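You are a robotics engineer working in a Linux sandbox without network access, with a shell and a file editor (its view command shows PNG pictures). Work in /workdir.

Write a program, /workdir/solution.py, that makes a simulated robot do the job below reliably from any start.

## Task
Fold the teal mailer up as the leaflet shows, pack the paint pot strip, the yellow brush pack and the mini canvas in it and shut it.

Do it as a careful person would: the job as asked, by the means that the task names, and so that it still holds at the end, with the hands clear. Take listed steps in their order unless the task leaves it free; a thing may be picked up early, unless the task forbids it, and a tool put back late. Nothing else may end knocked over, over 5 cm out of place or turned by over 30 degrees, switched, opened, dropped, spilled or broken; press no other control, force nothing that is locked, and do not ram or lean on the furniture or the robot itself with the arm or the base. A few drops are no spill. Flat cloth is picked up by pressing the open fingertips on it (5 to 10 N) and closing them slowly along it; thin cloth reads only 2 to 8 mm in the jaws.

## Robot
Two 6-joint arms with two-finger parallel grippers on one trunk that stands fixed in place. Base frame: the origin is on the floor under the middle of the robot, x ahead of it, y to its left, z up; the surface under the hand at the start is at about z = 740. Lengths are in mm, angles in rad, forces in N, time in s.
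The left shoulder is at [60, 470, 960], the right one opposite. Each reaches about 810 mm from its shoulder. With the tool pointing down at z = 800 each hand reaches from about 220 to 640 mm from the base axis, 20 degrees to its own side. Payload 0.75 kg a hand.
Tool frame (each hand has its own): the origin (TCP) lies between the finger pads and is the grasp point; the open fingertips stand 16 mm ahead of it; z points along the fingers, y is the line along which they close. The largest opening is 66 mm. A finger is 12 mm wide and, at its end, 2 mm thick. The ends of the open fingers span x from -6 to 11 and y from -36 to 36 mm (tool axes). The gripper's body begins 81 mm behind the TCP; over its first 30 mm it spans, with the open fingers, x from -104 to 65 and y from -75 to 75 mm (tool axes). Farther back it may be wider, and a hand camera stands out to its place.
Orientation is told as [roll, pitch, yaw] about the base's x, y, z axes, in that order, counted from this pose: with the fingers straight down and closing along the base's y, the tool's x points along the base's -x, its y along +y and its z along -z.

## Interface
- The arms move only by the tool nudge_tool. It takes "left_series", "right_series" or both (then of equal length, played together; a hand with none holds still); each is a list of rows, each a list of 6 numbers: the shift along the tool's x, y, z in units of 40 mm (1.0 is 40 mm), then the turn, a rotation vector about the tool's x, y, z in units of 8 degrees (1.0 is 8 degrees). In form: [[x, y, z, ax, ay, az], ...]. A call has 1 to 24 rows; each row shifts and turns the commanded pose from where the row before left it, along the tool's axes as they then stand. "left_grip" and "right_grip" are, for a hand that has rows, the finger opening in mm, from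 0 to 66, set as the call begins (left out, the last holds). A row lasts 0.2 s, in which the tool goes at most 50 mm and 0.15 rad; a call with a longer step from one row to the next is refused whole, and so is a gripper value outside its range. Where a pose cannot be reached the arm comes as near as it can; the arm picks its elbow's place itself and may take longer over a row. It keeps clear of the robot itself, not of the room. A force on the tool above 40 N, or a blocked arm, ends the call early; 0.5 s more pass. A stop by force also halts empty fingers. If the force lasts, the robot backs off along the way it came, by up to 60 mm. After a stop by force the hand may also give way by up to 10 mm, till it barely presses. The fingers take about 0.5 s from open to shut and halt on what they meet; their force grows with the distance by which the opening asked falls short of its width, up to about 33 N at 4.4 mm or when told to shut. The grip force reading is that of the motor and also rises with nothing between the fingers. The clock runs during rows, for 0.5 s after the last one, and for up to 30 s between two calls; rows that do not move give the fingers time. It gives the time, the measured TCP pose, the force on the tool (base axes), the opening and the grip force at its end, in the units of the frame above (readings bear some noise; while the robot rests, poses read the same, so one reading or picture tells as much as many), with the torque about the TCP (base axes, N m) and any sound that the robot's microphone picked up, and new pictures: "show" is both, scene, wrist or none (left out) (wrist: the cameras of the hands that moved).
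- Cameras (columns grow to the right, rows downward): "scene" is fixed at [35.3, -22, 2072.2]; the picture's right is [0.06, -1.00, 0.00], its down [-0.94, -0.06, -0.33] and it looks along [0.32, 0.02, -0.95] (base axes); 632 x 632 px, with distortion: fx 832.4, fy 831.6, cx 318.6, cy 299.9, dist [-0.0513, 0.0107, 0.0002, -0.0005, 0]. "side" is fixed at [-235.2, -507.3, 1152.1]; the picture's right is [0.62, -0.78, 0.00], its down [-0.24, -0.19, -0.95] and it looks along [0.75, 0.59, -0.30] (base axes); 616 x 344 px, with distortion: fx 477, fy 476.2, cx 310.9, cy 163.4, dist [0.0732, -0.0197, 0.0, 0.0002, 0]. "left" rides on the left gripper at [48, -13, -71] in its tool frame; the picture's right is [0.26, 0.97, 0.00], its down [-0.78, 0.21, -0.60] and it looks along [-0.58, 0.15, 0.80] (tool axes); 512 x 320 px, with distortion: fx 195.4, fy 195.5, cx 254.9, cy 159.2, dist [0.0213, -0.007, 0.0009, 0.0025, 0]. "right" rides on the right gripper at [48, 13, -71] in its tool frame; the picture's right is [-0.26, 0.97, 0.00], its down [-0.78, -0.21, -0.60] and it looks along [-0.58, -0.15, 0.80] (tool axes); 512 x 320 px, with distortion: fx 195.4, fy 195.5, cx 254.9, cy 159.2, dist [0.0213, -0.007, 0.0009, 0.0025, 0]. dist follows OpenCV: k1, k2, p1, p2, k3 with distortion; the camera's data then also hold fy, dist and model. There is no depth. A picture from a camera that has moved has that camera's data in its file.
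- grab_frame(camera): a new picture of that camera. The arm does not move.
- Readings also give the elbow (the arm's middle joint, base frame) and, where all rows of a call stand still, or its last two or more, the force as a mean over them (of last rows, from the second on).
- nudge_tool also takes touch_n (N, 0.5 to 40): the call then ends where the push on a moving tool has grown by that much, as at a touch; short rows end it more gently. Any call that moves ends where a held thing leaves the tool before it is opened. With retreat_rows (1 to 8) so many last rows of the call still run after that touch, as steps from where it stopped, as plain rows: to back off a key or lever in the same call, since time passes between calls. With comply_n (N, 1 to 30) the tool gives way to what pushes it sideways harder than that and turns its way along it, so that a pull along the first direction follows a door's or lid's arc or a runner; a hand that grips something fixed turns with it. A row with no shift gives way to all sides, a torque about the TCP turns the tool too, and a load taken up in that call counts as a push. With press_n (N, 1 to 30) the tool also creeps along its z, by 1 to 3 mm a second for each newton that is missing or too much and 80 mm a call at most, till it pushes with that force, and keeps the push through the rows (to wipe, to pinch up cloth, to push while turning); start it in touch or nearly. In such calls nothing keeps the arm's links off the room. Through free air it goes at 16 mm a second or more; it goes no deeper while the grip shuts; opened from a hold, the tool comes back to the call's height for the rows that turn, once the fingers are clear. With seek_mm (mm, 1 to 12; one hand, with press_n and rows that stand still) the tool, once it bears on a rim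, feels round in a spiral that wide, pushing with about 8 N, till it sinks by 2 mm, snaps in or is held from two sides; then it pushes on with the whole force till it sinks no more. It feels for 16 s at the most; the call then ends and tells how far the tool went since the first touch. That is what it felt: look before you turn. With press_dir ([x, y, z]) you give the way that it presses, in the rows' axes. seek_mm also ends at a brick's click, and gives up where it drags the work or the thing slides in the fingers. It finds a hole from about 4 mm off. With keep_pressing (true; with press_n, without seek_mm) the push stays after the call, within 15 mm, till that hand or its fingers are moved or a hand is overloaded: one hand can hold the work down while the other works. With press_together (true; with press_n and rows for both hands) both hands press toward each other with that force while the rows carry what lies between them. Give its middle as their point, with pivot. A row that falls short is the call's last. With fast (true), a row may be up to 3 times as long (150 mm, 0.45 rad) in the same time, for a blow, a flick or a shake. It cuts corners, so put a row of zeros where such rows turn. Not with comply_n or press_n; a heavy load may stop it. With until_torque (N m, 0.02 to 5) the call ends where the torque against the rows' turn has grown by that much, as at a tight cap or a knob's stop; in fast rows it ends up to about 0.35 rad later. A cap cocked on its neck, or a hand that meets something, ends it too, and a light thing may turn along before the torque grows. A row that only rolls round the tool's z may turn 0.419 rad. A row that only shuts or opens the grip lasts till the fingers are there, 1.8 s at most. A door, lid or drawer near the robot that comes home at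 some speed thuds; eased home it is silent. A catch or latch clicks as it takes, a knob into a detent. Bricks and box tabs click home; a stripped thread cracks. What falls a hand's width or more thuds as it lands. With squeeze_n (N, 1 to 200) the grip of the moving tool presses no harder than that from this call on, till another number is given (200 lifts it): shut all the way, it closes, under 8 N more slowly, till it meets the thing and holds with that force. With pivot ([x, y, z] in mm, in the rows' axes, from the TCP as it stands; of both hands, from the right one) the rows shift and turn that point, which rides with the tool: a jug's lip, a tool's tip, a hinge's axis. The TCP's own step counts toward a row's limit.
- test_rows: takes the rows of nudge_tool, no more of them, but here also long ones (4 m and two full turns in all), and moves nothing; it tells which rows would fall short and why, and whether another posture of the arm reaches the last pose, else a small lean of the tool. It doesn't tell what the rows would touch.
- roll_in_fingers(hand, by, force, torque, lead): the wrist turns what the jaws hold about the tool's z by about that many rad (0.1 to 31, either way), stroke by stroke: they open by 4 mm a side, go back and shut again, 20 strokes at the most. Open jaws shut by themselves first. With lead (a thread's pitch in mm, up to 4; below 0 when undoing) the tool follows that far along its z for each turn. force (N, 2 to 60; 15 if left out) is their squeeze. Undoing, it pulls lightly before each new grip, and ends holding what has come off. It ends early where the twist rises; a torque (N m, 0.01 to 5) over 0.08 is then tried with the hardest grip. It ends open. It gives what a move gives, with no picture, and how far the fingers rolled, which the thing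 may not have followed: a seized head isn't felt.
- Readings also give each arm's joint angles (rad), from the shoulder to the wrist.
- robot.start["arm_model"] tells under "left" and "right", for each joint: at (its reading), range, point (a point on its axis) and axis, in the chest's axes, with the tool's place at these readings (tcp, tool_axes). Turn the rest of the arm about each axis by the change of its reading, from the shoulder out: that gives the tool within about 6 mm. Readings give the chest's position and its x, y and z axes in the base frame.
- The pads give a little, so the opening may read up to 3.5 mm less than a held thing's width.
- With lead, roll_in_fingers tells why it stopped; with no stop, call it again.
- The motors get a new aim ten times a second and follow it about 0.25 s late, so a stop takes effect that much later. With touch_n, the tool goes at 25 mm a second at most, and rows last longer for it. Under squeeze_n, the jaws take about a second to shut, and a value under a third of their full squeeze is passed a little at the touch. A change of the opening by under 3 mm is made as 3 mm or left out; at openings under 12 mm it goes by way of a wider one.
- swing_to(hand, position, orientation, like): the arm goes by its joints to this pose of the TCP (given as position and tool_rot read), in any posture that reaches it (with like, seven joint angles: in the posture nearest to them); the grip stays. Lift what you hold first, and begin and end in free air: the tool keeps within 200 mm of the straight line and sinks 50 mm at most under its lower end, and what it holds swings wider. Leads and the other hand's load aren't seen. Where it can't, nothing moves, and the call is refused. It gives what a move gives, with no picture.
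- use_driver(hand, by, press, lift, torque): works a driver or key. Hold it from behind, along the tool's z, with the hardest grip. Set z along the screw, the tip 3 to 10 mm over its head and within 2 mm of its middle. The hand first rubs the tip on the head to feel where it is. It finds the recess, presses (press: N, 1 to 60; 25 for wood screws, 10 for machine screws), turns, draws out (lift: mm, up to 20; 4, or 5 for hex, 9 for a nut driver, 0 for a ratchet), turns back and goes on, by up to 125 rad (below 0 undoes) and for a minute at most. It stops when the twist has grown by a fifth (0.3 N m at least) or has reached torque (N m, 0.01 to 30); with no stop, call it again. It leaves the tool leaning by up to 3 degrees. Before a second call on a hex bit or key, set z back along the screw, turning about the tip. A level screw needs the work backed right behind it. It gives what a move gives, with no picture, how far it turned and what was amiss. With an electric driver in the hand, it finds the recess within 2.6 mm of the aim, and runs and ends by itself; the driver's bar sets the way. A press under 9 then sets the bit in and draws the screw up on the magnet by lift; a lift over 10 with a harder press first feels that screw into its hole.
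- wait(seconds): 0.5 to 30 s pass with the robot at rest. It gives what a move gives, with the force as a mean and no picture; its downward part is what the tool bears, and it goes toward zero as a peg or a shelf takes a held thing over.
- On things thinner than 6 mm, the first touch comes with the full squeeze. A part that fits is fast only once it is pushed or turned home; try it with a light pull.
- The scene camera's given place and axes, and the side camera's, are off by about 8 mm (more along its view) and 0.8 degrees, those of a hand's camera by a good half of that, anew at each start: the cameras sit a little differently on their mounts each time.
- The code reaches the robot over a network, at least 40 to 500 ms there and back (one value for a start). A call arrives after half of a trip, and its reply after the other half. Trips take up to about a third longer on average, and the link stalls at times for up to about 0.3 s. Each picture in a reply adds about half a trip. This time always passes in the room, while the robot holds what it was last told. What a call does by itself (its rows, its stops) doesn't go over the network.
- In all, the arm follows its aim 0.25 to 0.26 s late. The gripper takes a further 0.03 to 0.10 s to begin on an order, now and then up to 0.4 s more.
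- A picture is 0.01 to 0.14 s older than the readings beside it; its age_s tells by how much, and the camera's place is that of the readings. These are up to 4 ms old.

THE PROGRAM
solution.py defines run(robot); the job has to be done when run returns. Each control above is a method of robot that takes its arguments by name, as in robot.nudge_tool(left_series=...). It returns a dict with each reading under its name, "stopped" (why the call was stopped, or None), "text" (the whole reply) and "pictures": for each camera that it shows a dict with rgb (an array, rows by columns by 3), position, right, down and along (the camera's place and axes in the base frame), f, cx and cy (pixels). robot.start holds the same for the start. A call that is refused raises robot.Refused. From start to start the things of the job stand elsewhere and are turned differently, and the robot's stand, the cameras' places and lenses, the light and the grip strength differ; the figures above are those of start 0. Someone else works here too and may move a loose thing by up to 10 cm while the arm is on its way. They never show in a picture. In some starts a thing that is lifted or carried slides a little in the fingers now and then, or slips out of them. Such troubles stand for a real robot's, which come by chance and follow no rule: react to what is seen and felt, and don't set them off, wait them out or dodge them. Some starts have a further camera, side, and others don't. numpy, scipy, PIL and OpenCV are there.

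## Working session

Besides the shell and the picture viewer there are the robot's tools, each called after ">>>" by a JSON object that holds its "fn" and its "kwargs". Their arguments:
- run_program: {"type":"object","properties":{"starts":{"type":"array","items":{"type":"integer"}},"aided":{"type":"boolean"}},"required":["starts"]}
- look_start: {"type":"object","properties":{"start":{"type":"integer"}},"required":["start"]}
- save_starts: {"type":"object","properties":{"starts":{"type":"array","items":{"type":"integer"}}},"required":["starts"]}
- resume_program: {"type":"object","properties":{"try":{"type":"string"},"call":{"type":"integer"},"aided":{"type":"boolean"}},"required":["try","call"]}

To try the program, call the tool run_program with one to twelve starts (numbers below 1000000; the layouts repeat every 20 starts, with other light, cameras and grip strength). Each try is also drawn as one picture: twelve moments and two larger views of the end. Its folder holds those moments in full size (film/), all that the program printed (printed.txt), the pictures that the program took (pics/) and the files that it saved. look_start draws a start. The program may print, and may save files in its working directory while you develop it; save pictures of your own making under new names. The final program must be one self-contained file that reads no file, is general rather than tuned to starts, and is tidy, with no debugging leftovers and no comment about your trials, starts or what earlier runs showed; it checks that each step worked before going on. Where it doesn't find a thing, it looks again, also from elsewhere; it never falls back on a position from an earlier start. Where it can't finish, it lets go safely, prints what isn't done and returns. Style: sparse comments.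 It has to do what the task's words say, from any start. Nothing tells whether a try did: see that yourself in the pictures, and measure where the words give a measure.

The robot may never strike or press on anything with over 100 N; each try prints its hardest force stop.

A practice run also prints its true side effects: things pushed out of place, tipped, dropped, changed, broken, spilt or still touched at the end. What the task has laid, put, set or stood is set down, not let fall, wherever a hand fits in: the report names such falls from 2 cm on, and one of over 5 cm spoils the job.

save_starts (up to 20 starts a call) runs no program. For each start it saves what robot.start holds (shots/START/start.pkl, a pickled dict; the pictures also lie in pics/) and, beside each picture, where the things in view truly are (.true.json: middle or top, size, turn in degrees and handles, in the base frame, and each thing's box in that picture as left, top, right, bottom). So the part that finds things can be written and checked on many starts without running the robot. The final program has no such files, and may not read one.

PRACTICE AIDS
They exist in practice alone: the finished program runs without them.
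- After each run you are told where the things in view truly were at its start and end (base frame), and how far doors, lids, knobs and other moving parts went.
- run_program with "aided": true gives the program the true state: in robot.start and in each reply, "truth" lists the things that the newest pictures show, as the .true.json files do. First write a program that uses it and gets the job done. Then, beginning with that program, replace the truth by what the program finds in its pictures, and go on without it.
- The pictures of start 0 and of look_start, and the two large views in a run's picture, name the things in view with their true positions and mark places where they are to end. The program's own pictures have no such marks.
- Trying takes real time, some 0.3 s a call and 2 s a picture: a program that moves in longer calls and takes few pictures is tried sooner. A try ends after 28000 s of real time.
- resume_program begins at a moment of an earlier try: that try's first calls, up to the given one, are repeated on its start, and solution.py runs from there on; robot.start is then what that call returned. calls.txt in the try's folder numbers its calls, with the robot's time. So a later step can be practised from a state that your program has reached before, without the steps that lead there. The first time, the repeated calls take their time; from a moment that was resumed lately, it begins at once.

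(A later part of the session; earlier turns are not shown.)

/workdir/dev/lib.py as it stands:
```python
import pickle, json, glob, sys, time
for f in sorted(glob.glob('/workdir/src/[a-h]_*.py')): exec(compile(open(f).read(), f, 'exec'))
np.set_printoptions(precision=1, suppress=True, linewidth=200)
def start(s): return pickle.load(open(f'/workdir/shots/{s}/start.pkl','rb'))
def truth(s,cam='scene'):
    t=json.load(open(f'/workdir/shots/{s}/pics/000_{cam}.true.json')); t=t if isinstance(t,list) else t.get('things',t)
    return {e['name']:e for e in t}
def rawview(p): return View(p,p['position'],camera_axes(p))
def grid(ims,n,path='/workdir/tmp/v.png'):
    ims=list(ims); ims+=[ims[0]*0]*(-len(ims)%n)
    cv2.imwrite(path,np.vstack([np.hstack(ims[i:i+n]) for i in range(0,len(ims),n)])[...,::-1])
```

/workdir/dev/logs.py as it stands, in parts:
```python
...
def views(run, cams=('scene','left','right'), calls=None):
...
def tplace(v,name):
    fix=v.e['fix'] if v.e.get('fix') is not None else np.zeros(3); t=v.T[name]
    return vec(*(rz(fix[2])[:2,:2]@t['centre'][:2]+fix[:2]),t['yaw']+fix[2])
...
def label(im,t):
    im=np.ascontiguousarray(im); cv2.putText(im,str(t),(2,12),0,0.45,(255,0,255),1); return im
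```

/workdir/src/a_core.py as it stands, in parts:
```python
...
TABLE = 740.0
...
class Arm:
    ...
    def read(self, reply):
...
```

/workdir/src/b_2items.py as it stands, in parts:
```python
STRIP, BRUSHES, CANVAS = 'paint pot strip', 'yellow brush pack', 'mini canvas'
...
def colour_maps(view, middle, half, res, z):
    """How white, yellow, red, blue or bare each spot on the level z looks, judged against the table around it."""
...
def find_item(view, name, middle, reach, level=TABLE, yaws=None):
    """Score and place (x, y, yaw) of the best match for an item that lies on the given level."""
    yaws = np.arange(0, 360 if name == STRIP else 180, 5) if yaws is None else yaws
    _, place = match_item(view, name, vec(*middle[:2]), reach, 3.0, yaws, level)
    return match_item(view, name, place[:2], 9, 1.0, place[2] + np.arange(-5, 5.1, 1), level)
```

```bash
cd /workdir && L(){ awk -v a=$2 -v b=$3 '$1>=a && $1<=b' runs/$1/lines.txt | cut -c1-175; }; L 062_start5 620 640; echo; L 062_start2 571 612; echo; L 062_start19 653 672
```

```text
  620 attempt/shut_lid L [-89 150 191] e[1 0 1] F[ 1 -1  3] w33.0 | box [1 0 0] t0 z0 llw=91 lid=50 rlw=88 tf=65
  621 shut_lid/pin R [ 13 -98  76] e[-2  2  0] F[-5 -3  1] w0.0 | box [1 0 0] t0 z0 llw=91 lid=50 rlw=88 tf=65
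  622 shut_lid/pin R [ 15 -98  75] e[ 0  1 -1] F[ 4  3 -3] w0.0 | box [1 0 0] t0 z0 llw=91 lid=50 rlw=88 tf=65
  623 shut_lid/pin R [ 15 -99  76] e[0 1 0] F[ 5  3 -2] w0.0 | box [1 0 0] t0 z0 llw=91 lid=50 rlw=88 tf=65
  624 shut_lid/pin R [   6 -111   38] e[ -9 -11 -26] F[0 0 7] w0.0 | box [1 0 0] t0 z0 llw=91 lid=50 rlw=88 tf=65
  625 attempt/shut_lid L [-51 -27 148] e[-2  3 -4] F[-2  6  0] w33.0 | box [1 0 0] t0 z0 llw=91 lid=50 rlw=88 tf=65
  626 attempt/shut_lid L [-50 -31 152] e[-1 -1  0] F[-3  7  0] w33.0 | box [1 0 0] t0 z0 llw=91 lid=50 rlw=88 tf=65
  627 attempt/shut_lid L [-45 -30 115] e[0 0 1] F[-3  6  2] w33.0 | R [   0 -107   36] e[-15  -8 -28] F[ 2 -1  1] w0.0 | box [10  2  1] t0 z0 llw=91 lid=57 rlw=88 tf=69
  628 attempt/shut_lid L [-23 -29 111] e[6 1 3] F[-3  7  1] w33.0 | R [  -3 -106   35] e[-18  -6 -29] F[ 2 -1  1] w0.0 | box [33  4  3] t0 z0 llw=91 lid=59 rlw=88 tf=70
  629 attempt/shut_lid L [-26 -28 107] e[ 2  2 -1] F[0 0 2] w33.0 | R [   4 -106   40] e[-11  -6 -24] F[ 1  1 -3] w0.0 | box [33  4  3] t0 z0 llw=91 lid=61 rlw=88 tf=67
  630 attempt/shut_lid L [-35 -31  89] e[-2 -1 -1] F[-1 -2  2] w33.0 | R [   5 -106   40] e[-10  -7 -24] F[-1  0 -3] w0.0 | box [33  4  3] t0 z0 llw=91 lid=69 rlw=88 tf=66
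  631 attempt/shut_lid L [-41 -31  69] e[-2 -1 -2] F[ 0 -2  2] w33.0 | R [   7 -105   41] e[ -8  -5 -23] F[ 0  1 -2] w0.0 | box [34  4  3] t0 z0 llw=91 lid=78 rlw=89 tf=66
  632 attempt/shut_lid L [-51 -31  76] e[-3 -1 -4] F[-5  9  0] w33.0 | R [   7 -105   42] e[ -8  -6 -22] F[ 1  0 -2] w0.0 | box [35  4  4] t0 z0 llw=91 lid=73 rlw=88 tf=66
  633 attempt/shut_lid L [-60 -28  73] e[-1  2 -4] F[  5 -10  -1] w43.9 | box [40  5  4] t0 z0 llw=91 lid=69 rlw=88 tf=66
  634 attempt/shut_lid L [-64 -26  49] e[ -4   4 -11] F[ 1 -1  2] w43.9 | box [41  5  4] t0 z0 llw=91 lid=75 rlw=89 tf=71
  635 attempt/shut_lid L [-69 -19  31] e[ -9  11 -28] F[ 0 -1  2] w43.9 | box [42  5  4] t0 z0 llw=91 lid=74 rlw=88 tf=74
  636 attempt/shut_lid L [-109   41  172] e[1 1 2] F[ 3 -6  0] w43.9 | box [49  4  6] t0 z0 llw=91 lid=50 rlw=88 tf=65
  637 attempt/shut_lid L [-109   41  172] e[1 1 2] F[ 3 -6  0] w43.9 | box [49  4  6] t0 z0 llw=91 lid=50 rlw=88 tf=65
  638 shut_lid/unpin R [  14 -108   72] e[-1  1  0] F[ 4  2 -3] w0.0 | box [49  8  5] t0 z0 llw=91 lid=50 rlw=88 tf=65
  639 shut_lid/unpin R [  15 -167  126] e[ 0 -1  1] F[ 5  2 -2] w0.0 | box [49  8  5] t0 z0 llw=91 lid=50 rlw=88 tf=65
  640 attempt/survey L [-53 302 170] e[ 2 -1  0] F[ 4 -2  0] w43.9 | R [ -85 -297  170] e[ 0 -1  0] F[ 4  1 -1] w0.0 | box [49  8  5] t0 z0 llw=91 rlw=88

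  571 attempt/shut_lid L [-91 150 191] e[-1  0  1] F[ 0 -1  2] w33.1 | box [0 1 1] t0 z0 llw=91 lid=50 rlw=91 tf=66
  572 shut_lid/pin R [ 16 -99  77] e[1 1 1] F[-4 -2  2] w0.0 | box [0 1 1] t0 z0 llw=91 lid=50 rlw=91 tf=66
  573 shut_lid/pin R [ 14 -99  63] e[-1  1 -1] F[-2 -2 20] w0.0 | box [0 1 1] t0 z0 llw=91 lid=50 rlw=91 tf=66
  574 attempt/shut_lid L [-49 -25 146] e[ 0  5 -6] F[-2  5  1] w33.1 | box [0 1 1] t0 z0 llw=91 lid=50 rlw=91 tf=66
  575 attempt/shut_lid L [-48 -29 151] e[ 1  1 -1] F[-1  6  0] w33.1 | box [0 1 1] t0 z0 llw=91 lid=50 rlw=91 tf=66
  576 attempt/shut_lid L [-50 -33 117] e[-5 -3  2] F[-6  9  4] w32.7 | R [ 14 -99  63] e[-1  1 -1] F[ 4  0 18] w0.0 | box [0 1 1] t0 z1 llw=91 lid=58 rlw=91 tf=72
  577 attempt/shut_lid L [-24 -30 111] e[4 0 4] F[-6  8  2] w33.4 | R [ 12 -99  61] e[-3  0 -3] F[ 1 -2 19] w0.0 | box [23  1 -7] t0 z0 llw=91 lid=61 rlw=91 tf=82
  578 attempt/shut_lid L [-28 -29 105] e[ 0  1 -3] F[-2  0  2] w33.1 | R [  14 -100   61] e[-1  0 -3] F[-3 -4 19] w0.0 | box [23  1 -7] t0 z0 llw=91 lid=63 rlw=91 tf=82
  579 attempt/shut_lid L [-31 -30  91] e[2 0 1] F[-1 -1  4] w33.4 | R [  15 -100   61] e[ 0  0 -3] F[ 2 -1 11] w0.0 | box [23  1 -7] t0 z0 llw=91 lid=70 rlw=91 tf=82
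  580 attempt/shut_lid L [-38 -29  68] e[ 1  1 -3] F[ 0 -2  3] w33.1 | R [  14 -100   61] e[-1 -1 -3] F[ 1 -1 12] w0.0 | box [23  1 -7] t0 z0 llw=91 lid=80 rlw=91 tf=71
  581 attempt/shut_lid L [-48 -29  76] e[ 1  1 -3] F[-3  8  1] w33.1 | R [  16 -101   61] e[ 1 -2 -3] F[ 0  0 10] w0.0 | box [23  1 -7] t0 z0 llw=91 lid=80 rlw=91 tf=66
  582 attempt/shut_lid L [-57 -28  75] e[ 3  2 -2] F[ 6 -8  0] w44.5 | box [23  1 -7] t0 z0 llw=91 lid=80 rlw=91 tf=66
  583 attempt/shut_lid L [-59 -27  62] e[1 3 2] F[-2  5 14] w44.1 | box [23  1 -7] t0 z0 llw=91 lid=87 rlw=91 tf=45
  584 attempt/shut_lid L [-59 -27  61] e[1 3 2] F[-1  4 23] w44.5 | box [23  1 -7] t0 z0 llw=91 lid=87 rlw=91 tf=33
  585 attempt/shut_lid L [-110   40  170] e[0 0 0] F[ 4 -6  0] w44.1 | box [23  1 -7] t0 z0 llw=91 lid=54 rlw=91 tf=53
  586 attempt/shut_lid L [-110   40  170] e[0 0 0] F[ 3 -6  0] w44.1 | box [23  1 -7] t0 z0 llw=91 lid=54 rlw=91 tf=53
  587 shut_lid/unpin R [  15 -106   71] e[ 0  2 -1] F[ 3  3 -2] w0.0 | box [23  1 -7] t0 z0 llw=91 lid=54 rlw=91 tf=53
  588 shut_lid/unpin R [  15 -166  124] e[0 0 0] F[ 5  2 -3] w0.0 | box [23  1 -7] t0 z0 llw=91 lid=54 rlw=91 tf=53
  589 attempt/survey L [-76 298 172] e[-2 -1  2] F[ 3 -2  0] w44.1 | R [ -65 -302  171] e[ 1 -1  1] F[5 1 0] w0.0 | box [23  1 -7] t0 z0 llw=91 rlw=91
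592 shutting lid [435   4  -9] err[ 0 -1  1] tf=53/55 llw=91/79
  592 > shutting the lid
  593 attempt/shut_lid L [-90 149 192] e[ 0 -1  2] F[0 0 2] w33.1 | box [ 0 -1  1] t0 z0 llw=91 lid=54 rlw=91 tf=53
  594 shut_lid/pin R [ 15 -99  77] e[0 1 1] F[-3 -4  2] w0.0 | box [ 0 -1  1] t0 z0 llw=91 lid=54 rlw=91 tf=53
  595 shut_lid/pin R [ 16 -99  77] e[1 1 1] F[-5 -3  2] w0.0 | box [ 0 -1  1] t0 z0 llw=91 lid=54 rlw=91 tf=53
  596 shut_lid/pin R [ 15 -99  76] e[0 1 0] F[0 0 1] w0.0 | box [ 0 -1  1] t0 z0 llw=91 lid=54 rlw=91 tf=53
  597 shut_lid/pin R [  15 -100   62] e[ 0 -1 -2] F[-1 -2 21] w0.0 | box [ 0 -1  1] t0 z0 llw=91 lid=54 rlw=91 tf=53
  598 attempt/shut_lid L [-49 -30 152] e[ 0  0 -1] F[-2  6  0] w33.1 | box [ 0 -1  1] t0 z0 llw=91 lid=54 rlw=91 tf=53
  599 attempt/shut_lid L [-47 -32 114] e[-3 -2 -1] F[-5  7  2] w33.4 | R [  14 -100   62] e[-1 -1 -2] F[ 3  0 18] w0.0 | box [ 0 -1  1] t0 z0 llw=91 lid=58 rlw=91 tf=75
  600 attempt/shut_lid L [-33 -36 111] e[-4 -6  3] F[-8  5  3] w33.4 | R [  14 -101   62] e[-1 -1 -2] F[ 3 -1 18] w0.0 | box [ 0 -1  1] t0 z0 llw=91 lid=59 rlw=91 tf=102
  601 attempt/shut_lid L [-28 -34 111] e[ 0 -4  3] F[-8  5  2] w33.4 | R [  11 -100   61] e[-4  0 -3] F[ 1 -3 20] w0.0 | box [ 3  1 -1] t0 z0 llw=91 lid=58 rlw=91 tf=105
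  602 attempt/shut_lid L [-33 -30  90] e[1 0 0] F[-3 -2  3] w33.8 | R [  12 -100   61] e[-3  0 -3] F[ 3 -2 20] w0.0 | box [ 3  1 -1] t0 z0 llw=91 lid=69 rlw=91 tf=108
  603 attempt/shut_lid L [-38 -29  69] e[ 1  1 -2] F[-3 -2  4] w32.3 | R [  12 -100   61] e[-3 -1 -3] F[-2 -2 18] w0.0 | box [ 3  1 -1] t0 z0 llw=91 lid=81 rlw=91 tf=102
  604 attempt/shut_lid L [-47 -26  75] e[ 1  4 -5] F[-4  6  1] w31.5 | R [  15 -101   61] e[ 0 -2 -3] F[-3 -2 11] w0.0 | box [ 3  1 -1] t0 z0 llw=91 lid=81 rlw=91 tf=97
  605 attempt/shut_lid L [-57 -26  73] e[ 2  4 -4] F[ 7 -7 -1] w44.5 | box [ 3  1 -1] t0 z0 llw=91 lid=81 rlw=91 tf=97
  606 attempt/shut_lid L [-61 -25  54] e[-1  5 -6] F[-3  4  8] w44.5 | box [ 3  1 -1] t0 z0 llw=91 lid=91 rlw=91 tf=88
  607 attempt/shut_lid L [-61 -25  54] e[-1  5 -5] F[-1  3 20] w44.5 | box [ 3  1 -1] t0 z0 llw=91 lid=91 rlw=91 tf=88
  608 attempt/shut_lid L [-111   39  170] e[-1 -1  0] F[ 4 -4 -1] w44.5 | box [ 3  1 -1] t0 z0 lid=91 rlw=91 tf=88
  609 attempt/shut_lid L [-111   39  169] e[-1 -1 -1] F[ 4 -6  0] w44.5 | box [ 3  1 -1] t0 z0 lid=91 rlw=91 tf=88
  610 shut_lid/unpin R [  14 -108   70] e[-1  0 -2] F[ 4  3 -3] w0.0 | box [ 3  2 -1] t0 z0 lid=91 rlw=91 tf=88
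  611 shut_lid/unpin R [  15 -167  123] e[ 0 -1 -1] F[ 3  3 -2] w0.0 | box [ 3  2 -1] t0 z0 llw=91 lid=91 rlw=91 tf=88
  612 attempt/survey L [-118  285  170] e[-2  0  0] F[ 5 -1  0] w44.5 | R [ -22 -309  170] e[ 1 -2  0] F[ 4  1 -1] w0.0 | box [ 3  2 -1] t0 z0 llw=91 rlw=91

  653 attempt/shut_lid L [-89 150 188] e[ 1  0 -2] F[0 0 3] w33.1 | box [2 1 0] t0 z0 llw=88 lid=51 rlw=92 tf=64
  654 shut_lid/pin R [ 16 -98  75] e[ 1  1 -1] F[-4 -3  2] w0.0 | box [2 1 0] t0 z0 llw=88 lid=51 rlw=92 tf=64
  655 shut_lid/pin R [ 14 -99  74] e[-1  0 -2] F[ 5  3 -3] w0.0 | box [2 1 0] t0 z0 llw=88 lid=51 rlw=92 tf=64
  656 shut_lid/pin R [  14 -100   74] e[-1  0 -2] F[ 2  2 -2] w0.0 | box [2 1 0] t0 z0 llw=88 lid=51 rlw=92 tf=64
  657 shut_lid/pin R [  15 -101   75] e[ 0 -1 -1] F[ 4  3 -3] w0.0 | box [2 1 0] t0 z0 llw=88 lid=51 rlw=92 tf=64
  658 shut_lid/pin R [  13 -102   62] e[-2 -3 -2] F[ 1 -1 19] w0.0 | box [2 1 0] t0 z0 llw=88 lid=51 rlw=92 tf=64
  659 attempt/shut_lid L [-49 -29 151] e[ 0  1 -1] F[-3  6  0] w33.1 | box [2 1 0] t0 z0 llw=88 lid=51 rlw=92 tf=64
  660 attempt/shut_lid L [-48 -31 114] e[-4 -1  0] F[-10  11   6] w32.8 | R [  12 -103   61] e[-3 -4 -3] F[-3 -4 22] w0.0 | box [2 1 0] t1 z2 llw=88 lid=62 rlw=92 tf=71
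  661 attempt/shut_lid L [-38 -36 115] e[-9 -6  7] F[-14  12   8] w32.0 | R [  17 -105   61] e[ 2 -6 -3] F[ 2 -5 20] w0.0 | box [13  1 -4] t3 z5 bw=84 llw=88 lid=66 rlw=92 tf=
  662 attempt/shut_lid L [-12 -21 112] e[17  9  4] F[-4  4  2] w33.1 | R [ -12 -104   34] e[-27  -5 -30] F[1 0 2] w0.0 | box [41 10 -4] t0 z0 llw=88 lid=61 rlw=92 tf=76
  663 attempt/shut_lid L [-32 -26  85] e[ 1  4 -5] F[ 0 -1  3] w33.1 | R [   6 -105   41] e[ -9  -5 -23] F[ 1  1 -3] w0.0 | box [42 10 -4] t0 z0 llw=88 lid=71 rlw=92 tf=66
  664 attempt/shut_lid L [-39 -28  67] e[ 0  2 -4] F[1 0 3] w33.1 | R [   6 -105   41] e[ -9  -5 -23] F[ 0  0 -3] w0.0 | box [43  9 -4] t0 z0 lid=77 rlw=92 tf=66
  665 attempt/shut_lid L [-50 -29  75] e[-2  1 -4] F[-6  8  1] w32.8 | R [   9 -106   43] e[ -6  -7 -21] F[ 0  0 -2] w0.0 | box [44  9 -3] t0 z0 llw=88 lid=72 rlw=92 tf=66
  666 attempt/shut_lid L [-61 -27  72] e[-1  3 -5] F[ 4 -8 -1] w43.9 | box [48  9 -2] t0 z0 lid=68 rlw=92 tf=67
  667 attempt/shut_lid L [-63 -25  48] e[ -4   5 -12] F[ 1 -1  2] w43.9 | box [49  9 -2] t0 z0 lid=74 rlw=92 tf=70
  668 attempt/shut_lid L [-71 -19  30] e[-11  11 -29] F[0 0 2] w43.9 | box [49  9 -2] t0 z0 lid=69 rlw=92 tf=73
  669 attempt/shut_lid L [-110   40  170] e[0 0 0] F[ 4 -6  0] w43.9 | box [53  7 -1] t0 z0 llw=88 lid=50 rlw=92 tf=65
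  670 attempt/shut_lid L [-111   40  169] e[-1  0 -1] F[ 4 -5  0] w43.9 | box [53  7 -1] t0 z0 llw=88 lid=50 rlw=92 tf=65
  671 shut_lid/unpin R [  15 -109   71] e[ 0  0 -1] F[ 4  3 -4] w0.0 | box [53  7 -1] t0 z0 llw=88 lid=50 rlw=92 tf=65
  672 shut_lid/unpin R [  15 -166  126] e[0 0 1] F[ 4  3 -3] w0.0 | box [53  7 -1] t0 z0 llw=88 lid=50 rlw=92 tf=65
```

```bash
cd /workdir && L(){ awk -v a=$2 -v b=$3 '$1>=a && $1<=b' runs/$1/lines.txt | cut -c1-175; }; L 062_start5 549 571; echo; L 062_start5 582 592; echo;  L 062_start19 582 594; echo; L 062_start5 94 105
```

```text
  549 crease_wing/clasp L [-83 196 131] e[ 1 -1  1] F[-2  2  0] w43.5 | box [1 2 0] t0 z0 llw=92 tf=65
  550 crease_wing/clasp L [-60  35  81] e[1 0 1] F[-4  5  0] w43.5 | box [1 2 0] t0 z0 llw=92 tf=65
  551 crease_wing/clasp L [-60  27  31] e[ 1 -1  1] F[-4  5  1] w43.5 | box [1 2 0] t0 z0 llw=92
  552 crease_wing/clasp L [-60  26  32] e[ 1 -2  2] F[ 3 -5 -2] w43.5 | box [1 2 0] t0 z0 llw=92
  553 crease_wing/clasp L [-62  28  30] e[-1  0  0] F[ 4 -6 -2] w43.5 | box [1 2 0] t0 z0 llw=92
  554 clasp/pinch L [-62  28  30] e[-1  0  0] F[ 4 -6  0] w2.0 | box [1 2 0] t0 z1 llw=92
  555 crease_wing/clasp L [-62  28  29] e[0 0 0] F[ 4 -2 16] w2.0 | box [0 2 0] t0 z1 llw=92
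  556 attempt/crease_wing R [  81 -130  117] e[-4  1  1] F[-5 -3  1] w0.0 | box [0 2 0] t0 z1 
  557 attempt/crease_wing R [  84 -130  115] e[-1  1  0] F[-7 -2  1] w0.0 | box [0 2 0] t0 z1 
  558 crease_wing/sweep L [-63  28  29] e[0 0 0] F[ 0 -2  7] w2.0 | R [  55 -130  115] e[-1  1 -1] F[ 8  2 -2] w0.0 | box [0 2 0] t0 z1 rlw=7
  559 crease_wing/sweep L [-63  28  29] e[-1  0  0] F[-1  2  6] w2.0 | R [  42 -130  116] e[ 3 -4  1] F[ 8  1 -2] w0.0 | box [0 2 0] t1 z2 rlw=13
  560 crease_wing/sweep L [-63  28  29] e[-1  0  0] F[1 1 9] w2.0 | R [  34 -117  116] e[ 6 -5  1] F[ 8 -1 -1] w0.0 | box [0 2 0] t2 z3 rlw=29
  561 crease_wing/sweep L [-63  28  29] e[-1  0  0] F[ 1  2 10] w2.0 | R [  38 -101  119] e[ 12 -11   3] F[ 5 -6  3] w0.0 | box [0 2 0] t3 z3 rlw=41
  562 crease_wing/sweep L [-63  29  29] e[0 1 0] F[ 2  2 11] w2.0 | R [ 50 -86 122] e[ 16 -14   5] F[ -3 -10   2] w0.0 | box [1 6 2] t3 z3 lid=9 rlw=46
  563 crease_wing/sweep L [-61  30  29] e[1 2 0] F[ 3  2 20] w2.4 | R [ 64 -80 120] e[ 21 -18   4] F[ -5 -10   1] w0.0 | box [3 7 3] t1 z1 lid=6 rlw=52
  564 crease_wing/sweep L [-60  30  29] e[2 2 0] F[ 2  0 20] w2.4 | R [ 71 -77 120] e[ 20 -19   4] F[-6 -9  4] w0.0 | box [4 8 4] t0 z0 rlw=54
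  566 ease/sweep L [-66  28  29] e[-4  0 -1] F[-4  4 19] w2.0 | R [  32 -110  116] e[ 6 -2  1] F[-3 -3  2] w0.0 | box [-5 -1 -2] t1 z1 rlw=34
  567 attempt/crease_wing R [  20 -165  155] e[0 0 0] F[ 5  2 -2] w0.0 | box [-5 -1 -2] t0 z0 llw=92 rlw=29
  568 crease_wing/unclasp L [-63  28  30] e[-1 -1  0] F[-1  1 -1] w2.0 | box [-1  2  0] t1 z1 llw=92 rlw=29
  569 crease_wing/unclasp L [-63  27  31] e[-1 -1  1] F[-1  1 -2] w29.9 | box [0 2 0] t0 z0 llw=92 rlw=29
  570 crease_wing/unclasp L [-100  131  106] e[0 1 1] F[ 3 -4 -1] w29.9 | box [0 2 0] t0 z0 llw=92 rlw=29
  571 attempt/survey L [-74 235 144] e[ 1 -1 -1] F[ 3 -2 -2] w29.9 | R [ -81 -298  172] e[ 0 -1  2] F[ 4  0 -1] w0.0 | box [0 2 0] t0 z0 llw=92 rlw=29 tf=64

  582 crease_wing/sweep L [-61  27  29] e[0 0 0] F[ 0 -1  8] w2.0 | R [  52 -128  114] e[-4  3 -2] F[ 6  2 -2] w0.0 | box [1 1 0] t0 z0 rlw=29
  583 crease_wing/sweep L [-62  27  29] e[0 0 0] F[ 1 -3  7] w2.0 | R [  40 -128  114] e[ 2 -2  0] F[ 7  2 -3] w0.0 | box [1 2 0] t0 z1 rlw=31
  584 crease_wing/sweep L [-63  28  29] e[-1  1  0] F[0 1 8] w2.0 | R [  31 -116  113] e[ 3 -3 -1] F[7 1 0] w0.0 | box [0 2 0] t0 z1 rlw=51
  585 crease_wing/sweep L [-62  28  29] e[-1  1  0] F[-1  3  8] w2.0 | R [ 25 -88 117] e[-1  2  1] F[ 2 -2  1] w0.0 | box [0 3 0] t0 z0 rlw=98
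  586 crease_wing/sweep L [-62  28  29] e[-1  1  0] F[ 4 -4 10] w2.0 | R [ 33 -71 118] e[-1  1  1] F[-5 -4  2] w0.0 | box [1 3 1] t0 z0 rlw=123
  587 crease_wing/sweep L [-62  28  29] e[-1  1  0] F[ 1  0 18] w2.0 | R [ 44 -63 116] e[0 0 0] F[-6 -5  1] w0.0 | box [1 3 1] t0 z0 rlw=140 tf=64
  588 crease_wing/sweep L [-62  28  29] e[-1  1  0] F[ 1  1 18] w2.0 | R [ 51 -58 116] e[ 0  0 -1] F[-6 -3  1] w0.0 | box [1 3 1] t0 z0 lid=-4 rlw=152 tf=64
  590 ease/sweep L [-62  28  29] e[0 1 0] F[-2  3 18] w2.0 | R [  27 -107  115] e[0 1 0] F[-5 -2  1] w0.0 | box [1 3 1] t0 z0 rlw=88
  591 attempt/crease_wing R [  20 -165  156] e[0 0 1] F[ 4  1 -3] w0.0 | box [1 3 1] t0 z1 llw=92 rlw=88
  592 crease_wing/unclasp L [-61  27  29] e[0 1 0] F[-1  1 -3] w2.0 | box [2 2 1] t0 z1 llw=92 rlw=88

  582 attempt/crease_wing R [  84 -131  114] e[-1  0 -2] F[ 7  2 -2] w0.0 | box [0 1 0] t0 z1 
  583 crease_wing/sweep L [-62  28  29] e[0 0 0] F[-2  2  6] w2.2 | R [  55 -130  114] e[-2  1 -2] F[ 7  2 -2] w0.0 | box [0 1 0] t0 z1 rlw=7
  584 crease_wing/sweep L [-62  28  30] e[-1  0  0] F[-2  2  9] w2.2 | R [  40 -130  116] e[ 2 -3  2] F[ 8  1 -2] w0.0 | box [0 1 0] t2 z3 rlw=14
  585 crease_wing/sweep L [-62  28  30] e[-1  0  0] F[-3  5  9] w2.2 | R [  35 -119  116] e[ 7 -6  1] F[ 6 -1 -1] w0.0 | box [0 1 0] t2 z2 rlw=30
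  586 crease_wing/sweep L [-62  28  30] e[0 1 0] F[-1  4  8] w2.2 | R [  40 -102  116] e[ 15 -12   0] F[ 5 -7  3] w0.0 | box [0 2 0] t2 z2 rlw=43
  587 crease_wing/sweep L [-61  29  29] e[1 2 0] F[ 2  4 18] w2.2 | R [ 54 -86 122] e[ 21 -13   5] F[ -2 -12   1] w0.0 | box [3 6 3] t2 z3 lid=9 rlw=48
  588 crease_wing/sweep L [-60  30  29] e[2 3 0] F[ 2  2 19] w2.2 | R [ 67 -80 120] e[ 23 -17   3] F[ -4 -10   2] w0.0 | box [3 8 4] t0 z1 lid=6 rlw=53
  589 crease_wing/sweep L [-59  31  29] e[2 3 0] F[ 0  2 19] w2.5 | R [ 74 -77 120] e[ 22 -18   4] F[ -5 -11   4] w0.0 | box [4 9 4] t0 z0 rlw=56
  591 ease/sweep L [-65  28  29] e[-4  1  0] F[-4  5 19] w2.2 | R [  35 -111  118] e[ 8 -3  4] F[-2 -2  1] w0.0 | box [-5  0 -2] t0 z1 rlw=34
  592 attempt/crease_wing R [  20 -165  158] e[0 0 3] F[ 4  3 -3] w0.0 | box [-5  0 -2] t0 z0 llw=88 rlw=30
  593 crease_wing/unclasp L [-64  27  29] e[-2  0  0] F[-1  1 -2] w2.2 | box [-2  0 -1] t0 z1 llw=88 rlw=30
  594 crease_wing/unclasp L [-63  26  31] e[-1 -2  2] F[-2  1 -2] w29.9 | box [-2  0 -1] t0 z0 llw=88 rlw=30

  94 attempt/raise_wing L [179 132  65] e[-1  2  1] F[-5  4  0] w36.0 | box [0 0 0] t0 z1 
  95 attempt/raise_wing L [181 130  14] e[ 1 -1  1] F[1 0 1] w36.0 | box [0 0 0] t0 z1 
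  96 attempt/raise_wing L [179 132   3] e[-1  2 -2] F[-2  3  6] w35.7 | box [0 0 0] t0 z1 
  97 attempt/raise_wing L [179 121   3] e[-1 -3  0] F[-7 11  7] w37.4 | R [165 -50   5] e[0 0 0] F[ 3 -1 11] w0.0 | box [0 0 0] t0 z1 
  98 attempt/raise_wing L [179 121   3] e[-1 -2  0] F[ 0  8 16] w37.1 | R [165 -50   5] e[0 0 0] F[ 4 -1  9] w0.0 | box [0 0 0] t0 z1 
  99 raise_wing/sweep L [179 121  12] e[ 0  1 -4] F[ 1  6 -3] w37.4 | R [165 -50   5] e[0 0 0] F[ 2 -2 13] w0.0 | box [0 1 0] t0 z1 llw=10
  100 raise_wing/sweep L [180 115  28] e[ 1  3 -4] F[ 0  7 -2] w37.4 | R [165 -50   5] e[0 0 0] F[ 2 -2 10] w0.0 | box [0 1 0] t0 z1 llw=29
  101 raise_wing/sweep L [166  85  42] e[-13 -15  -2] F[-5  6  1] w36.0 | R [165 -50   5] e[0 0 0] F[ 6  3 11] w0.0 | box [0 1 0] t0 z1 llw=10
  102 raise_wing/sweep L [173  80  44] e[-6 -3 -8] F[-6  5  2] w36.0 | R [165 -50   5] e[0 0 0] F[ 1  1 20] w0.0 | box [0 1 0] t0 z1 llw=10
  103 attempt/raise_wing L [180 131  60] e[ 0 -1 -1] F[ 6 -5 -3] w36.0 | R [165 -50   4] e[0 0 0] F[ 2  2 22] w0.0 | box [0 1 0] t0 z1 llw=10
  104 attempt/raise_wing L [179 131 100] e[-1  0 -1] F[ 0  0 -3] w36.0 | box [0 1 0] t0 z1 llw=10
  105 raise_wing/unpress R [160 -54  12] e[-2  1 -3] F[ 5  4 -2] w0.0 | box [0 1 0] t0 z1 llw=10
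```

```bash
cd /workdir && cat > tmp/t5.py <<'EOF'
exec(open('/workdir/dev/logs.py').read())
ims=[]
for run,a,b in (('062_start5',455,475),('062_start2',430,446),('062_start19',480,497)):
  vs=[v for v in views(run,('right',),range(a,b)) if v.e['where'][-1]=='spot']
  v=vs[-1]
  P=tplace(v,CANVAS)
  for lvl in (19.7,21):
    s,p=find_item(v,CANVAS,P,30,TABLE+lvl)
    print(run,v.n,v.table,P,'%.2f'%s,p)
  m=colour_maps(v,P,80,0.5,TABLE+37)
  ims.append(np.hstack([label(v.raw,v.n),np.uint8(np.clip(np.dstack([(m['coloured']-1)/2,abs(m['x edge']),abs(m['y edge'])]),0,1)*255)[:320,:320]]))
grid(ims,1)
EOF
python3 tmp/t5.py
```

```text
062_start5 465 [ 0.7 -0.2  4.8] [429.2   2.1 -87. ] 0.07 [429.2   3.1  94. ]
062_start5 465 [ 0.7 -0.2  4.8] [429.2   2.1 -87. ] 0.08 [429.2   3.1  94. ]
062_start2 437 [ 0.4 -0.1  5. ] [419.    3.9 -90.1] -0.11 [420.    5.9  90. ]
062_start2 437 [ 0.4 -0.1  5. ] [419.    3.9 -90.1] -0.05 [419.    4.9  90. ]
062_start19 489 [ 0.3 -0.1  5. ] [426.2   5.4  87.1] 0.10 [424.2   6.4  87. ]
062_start19 489 [ 0.3 -0.1  5. ] [426.2   5.4  87.1] 0.10 [424.2   5.4  87. ]
```

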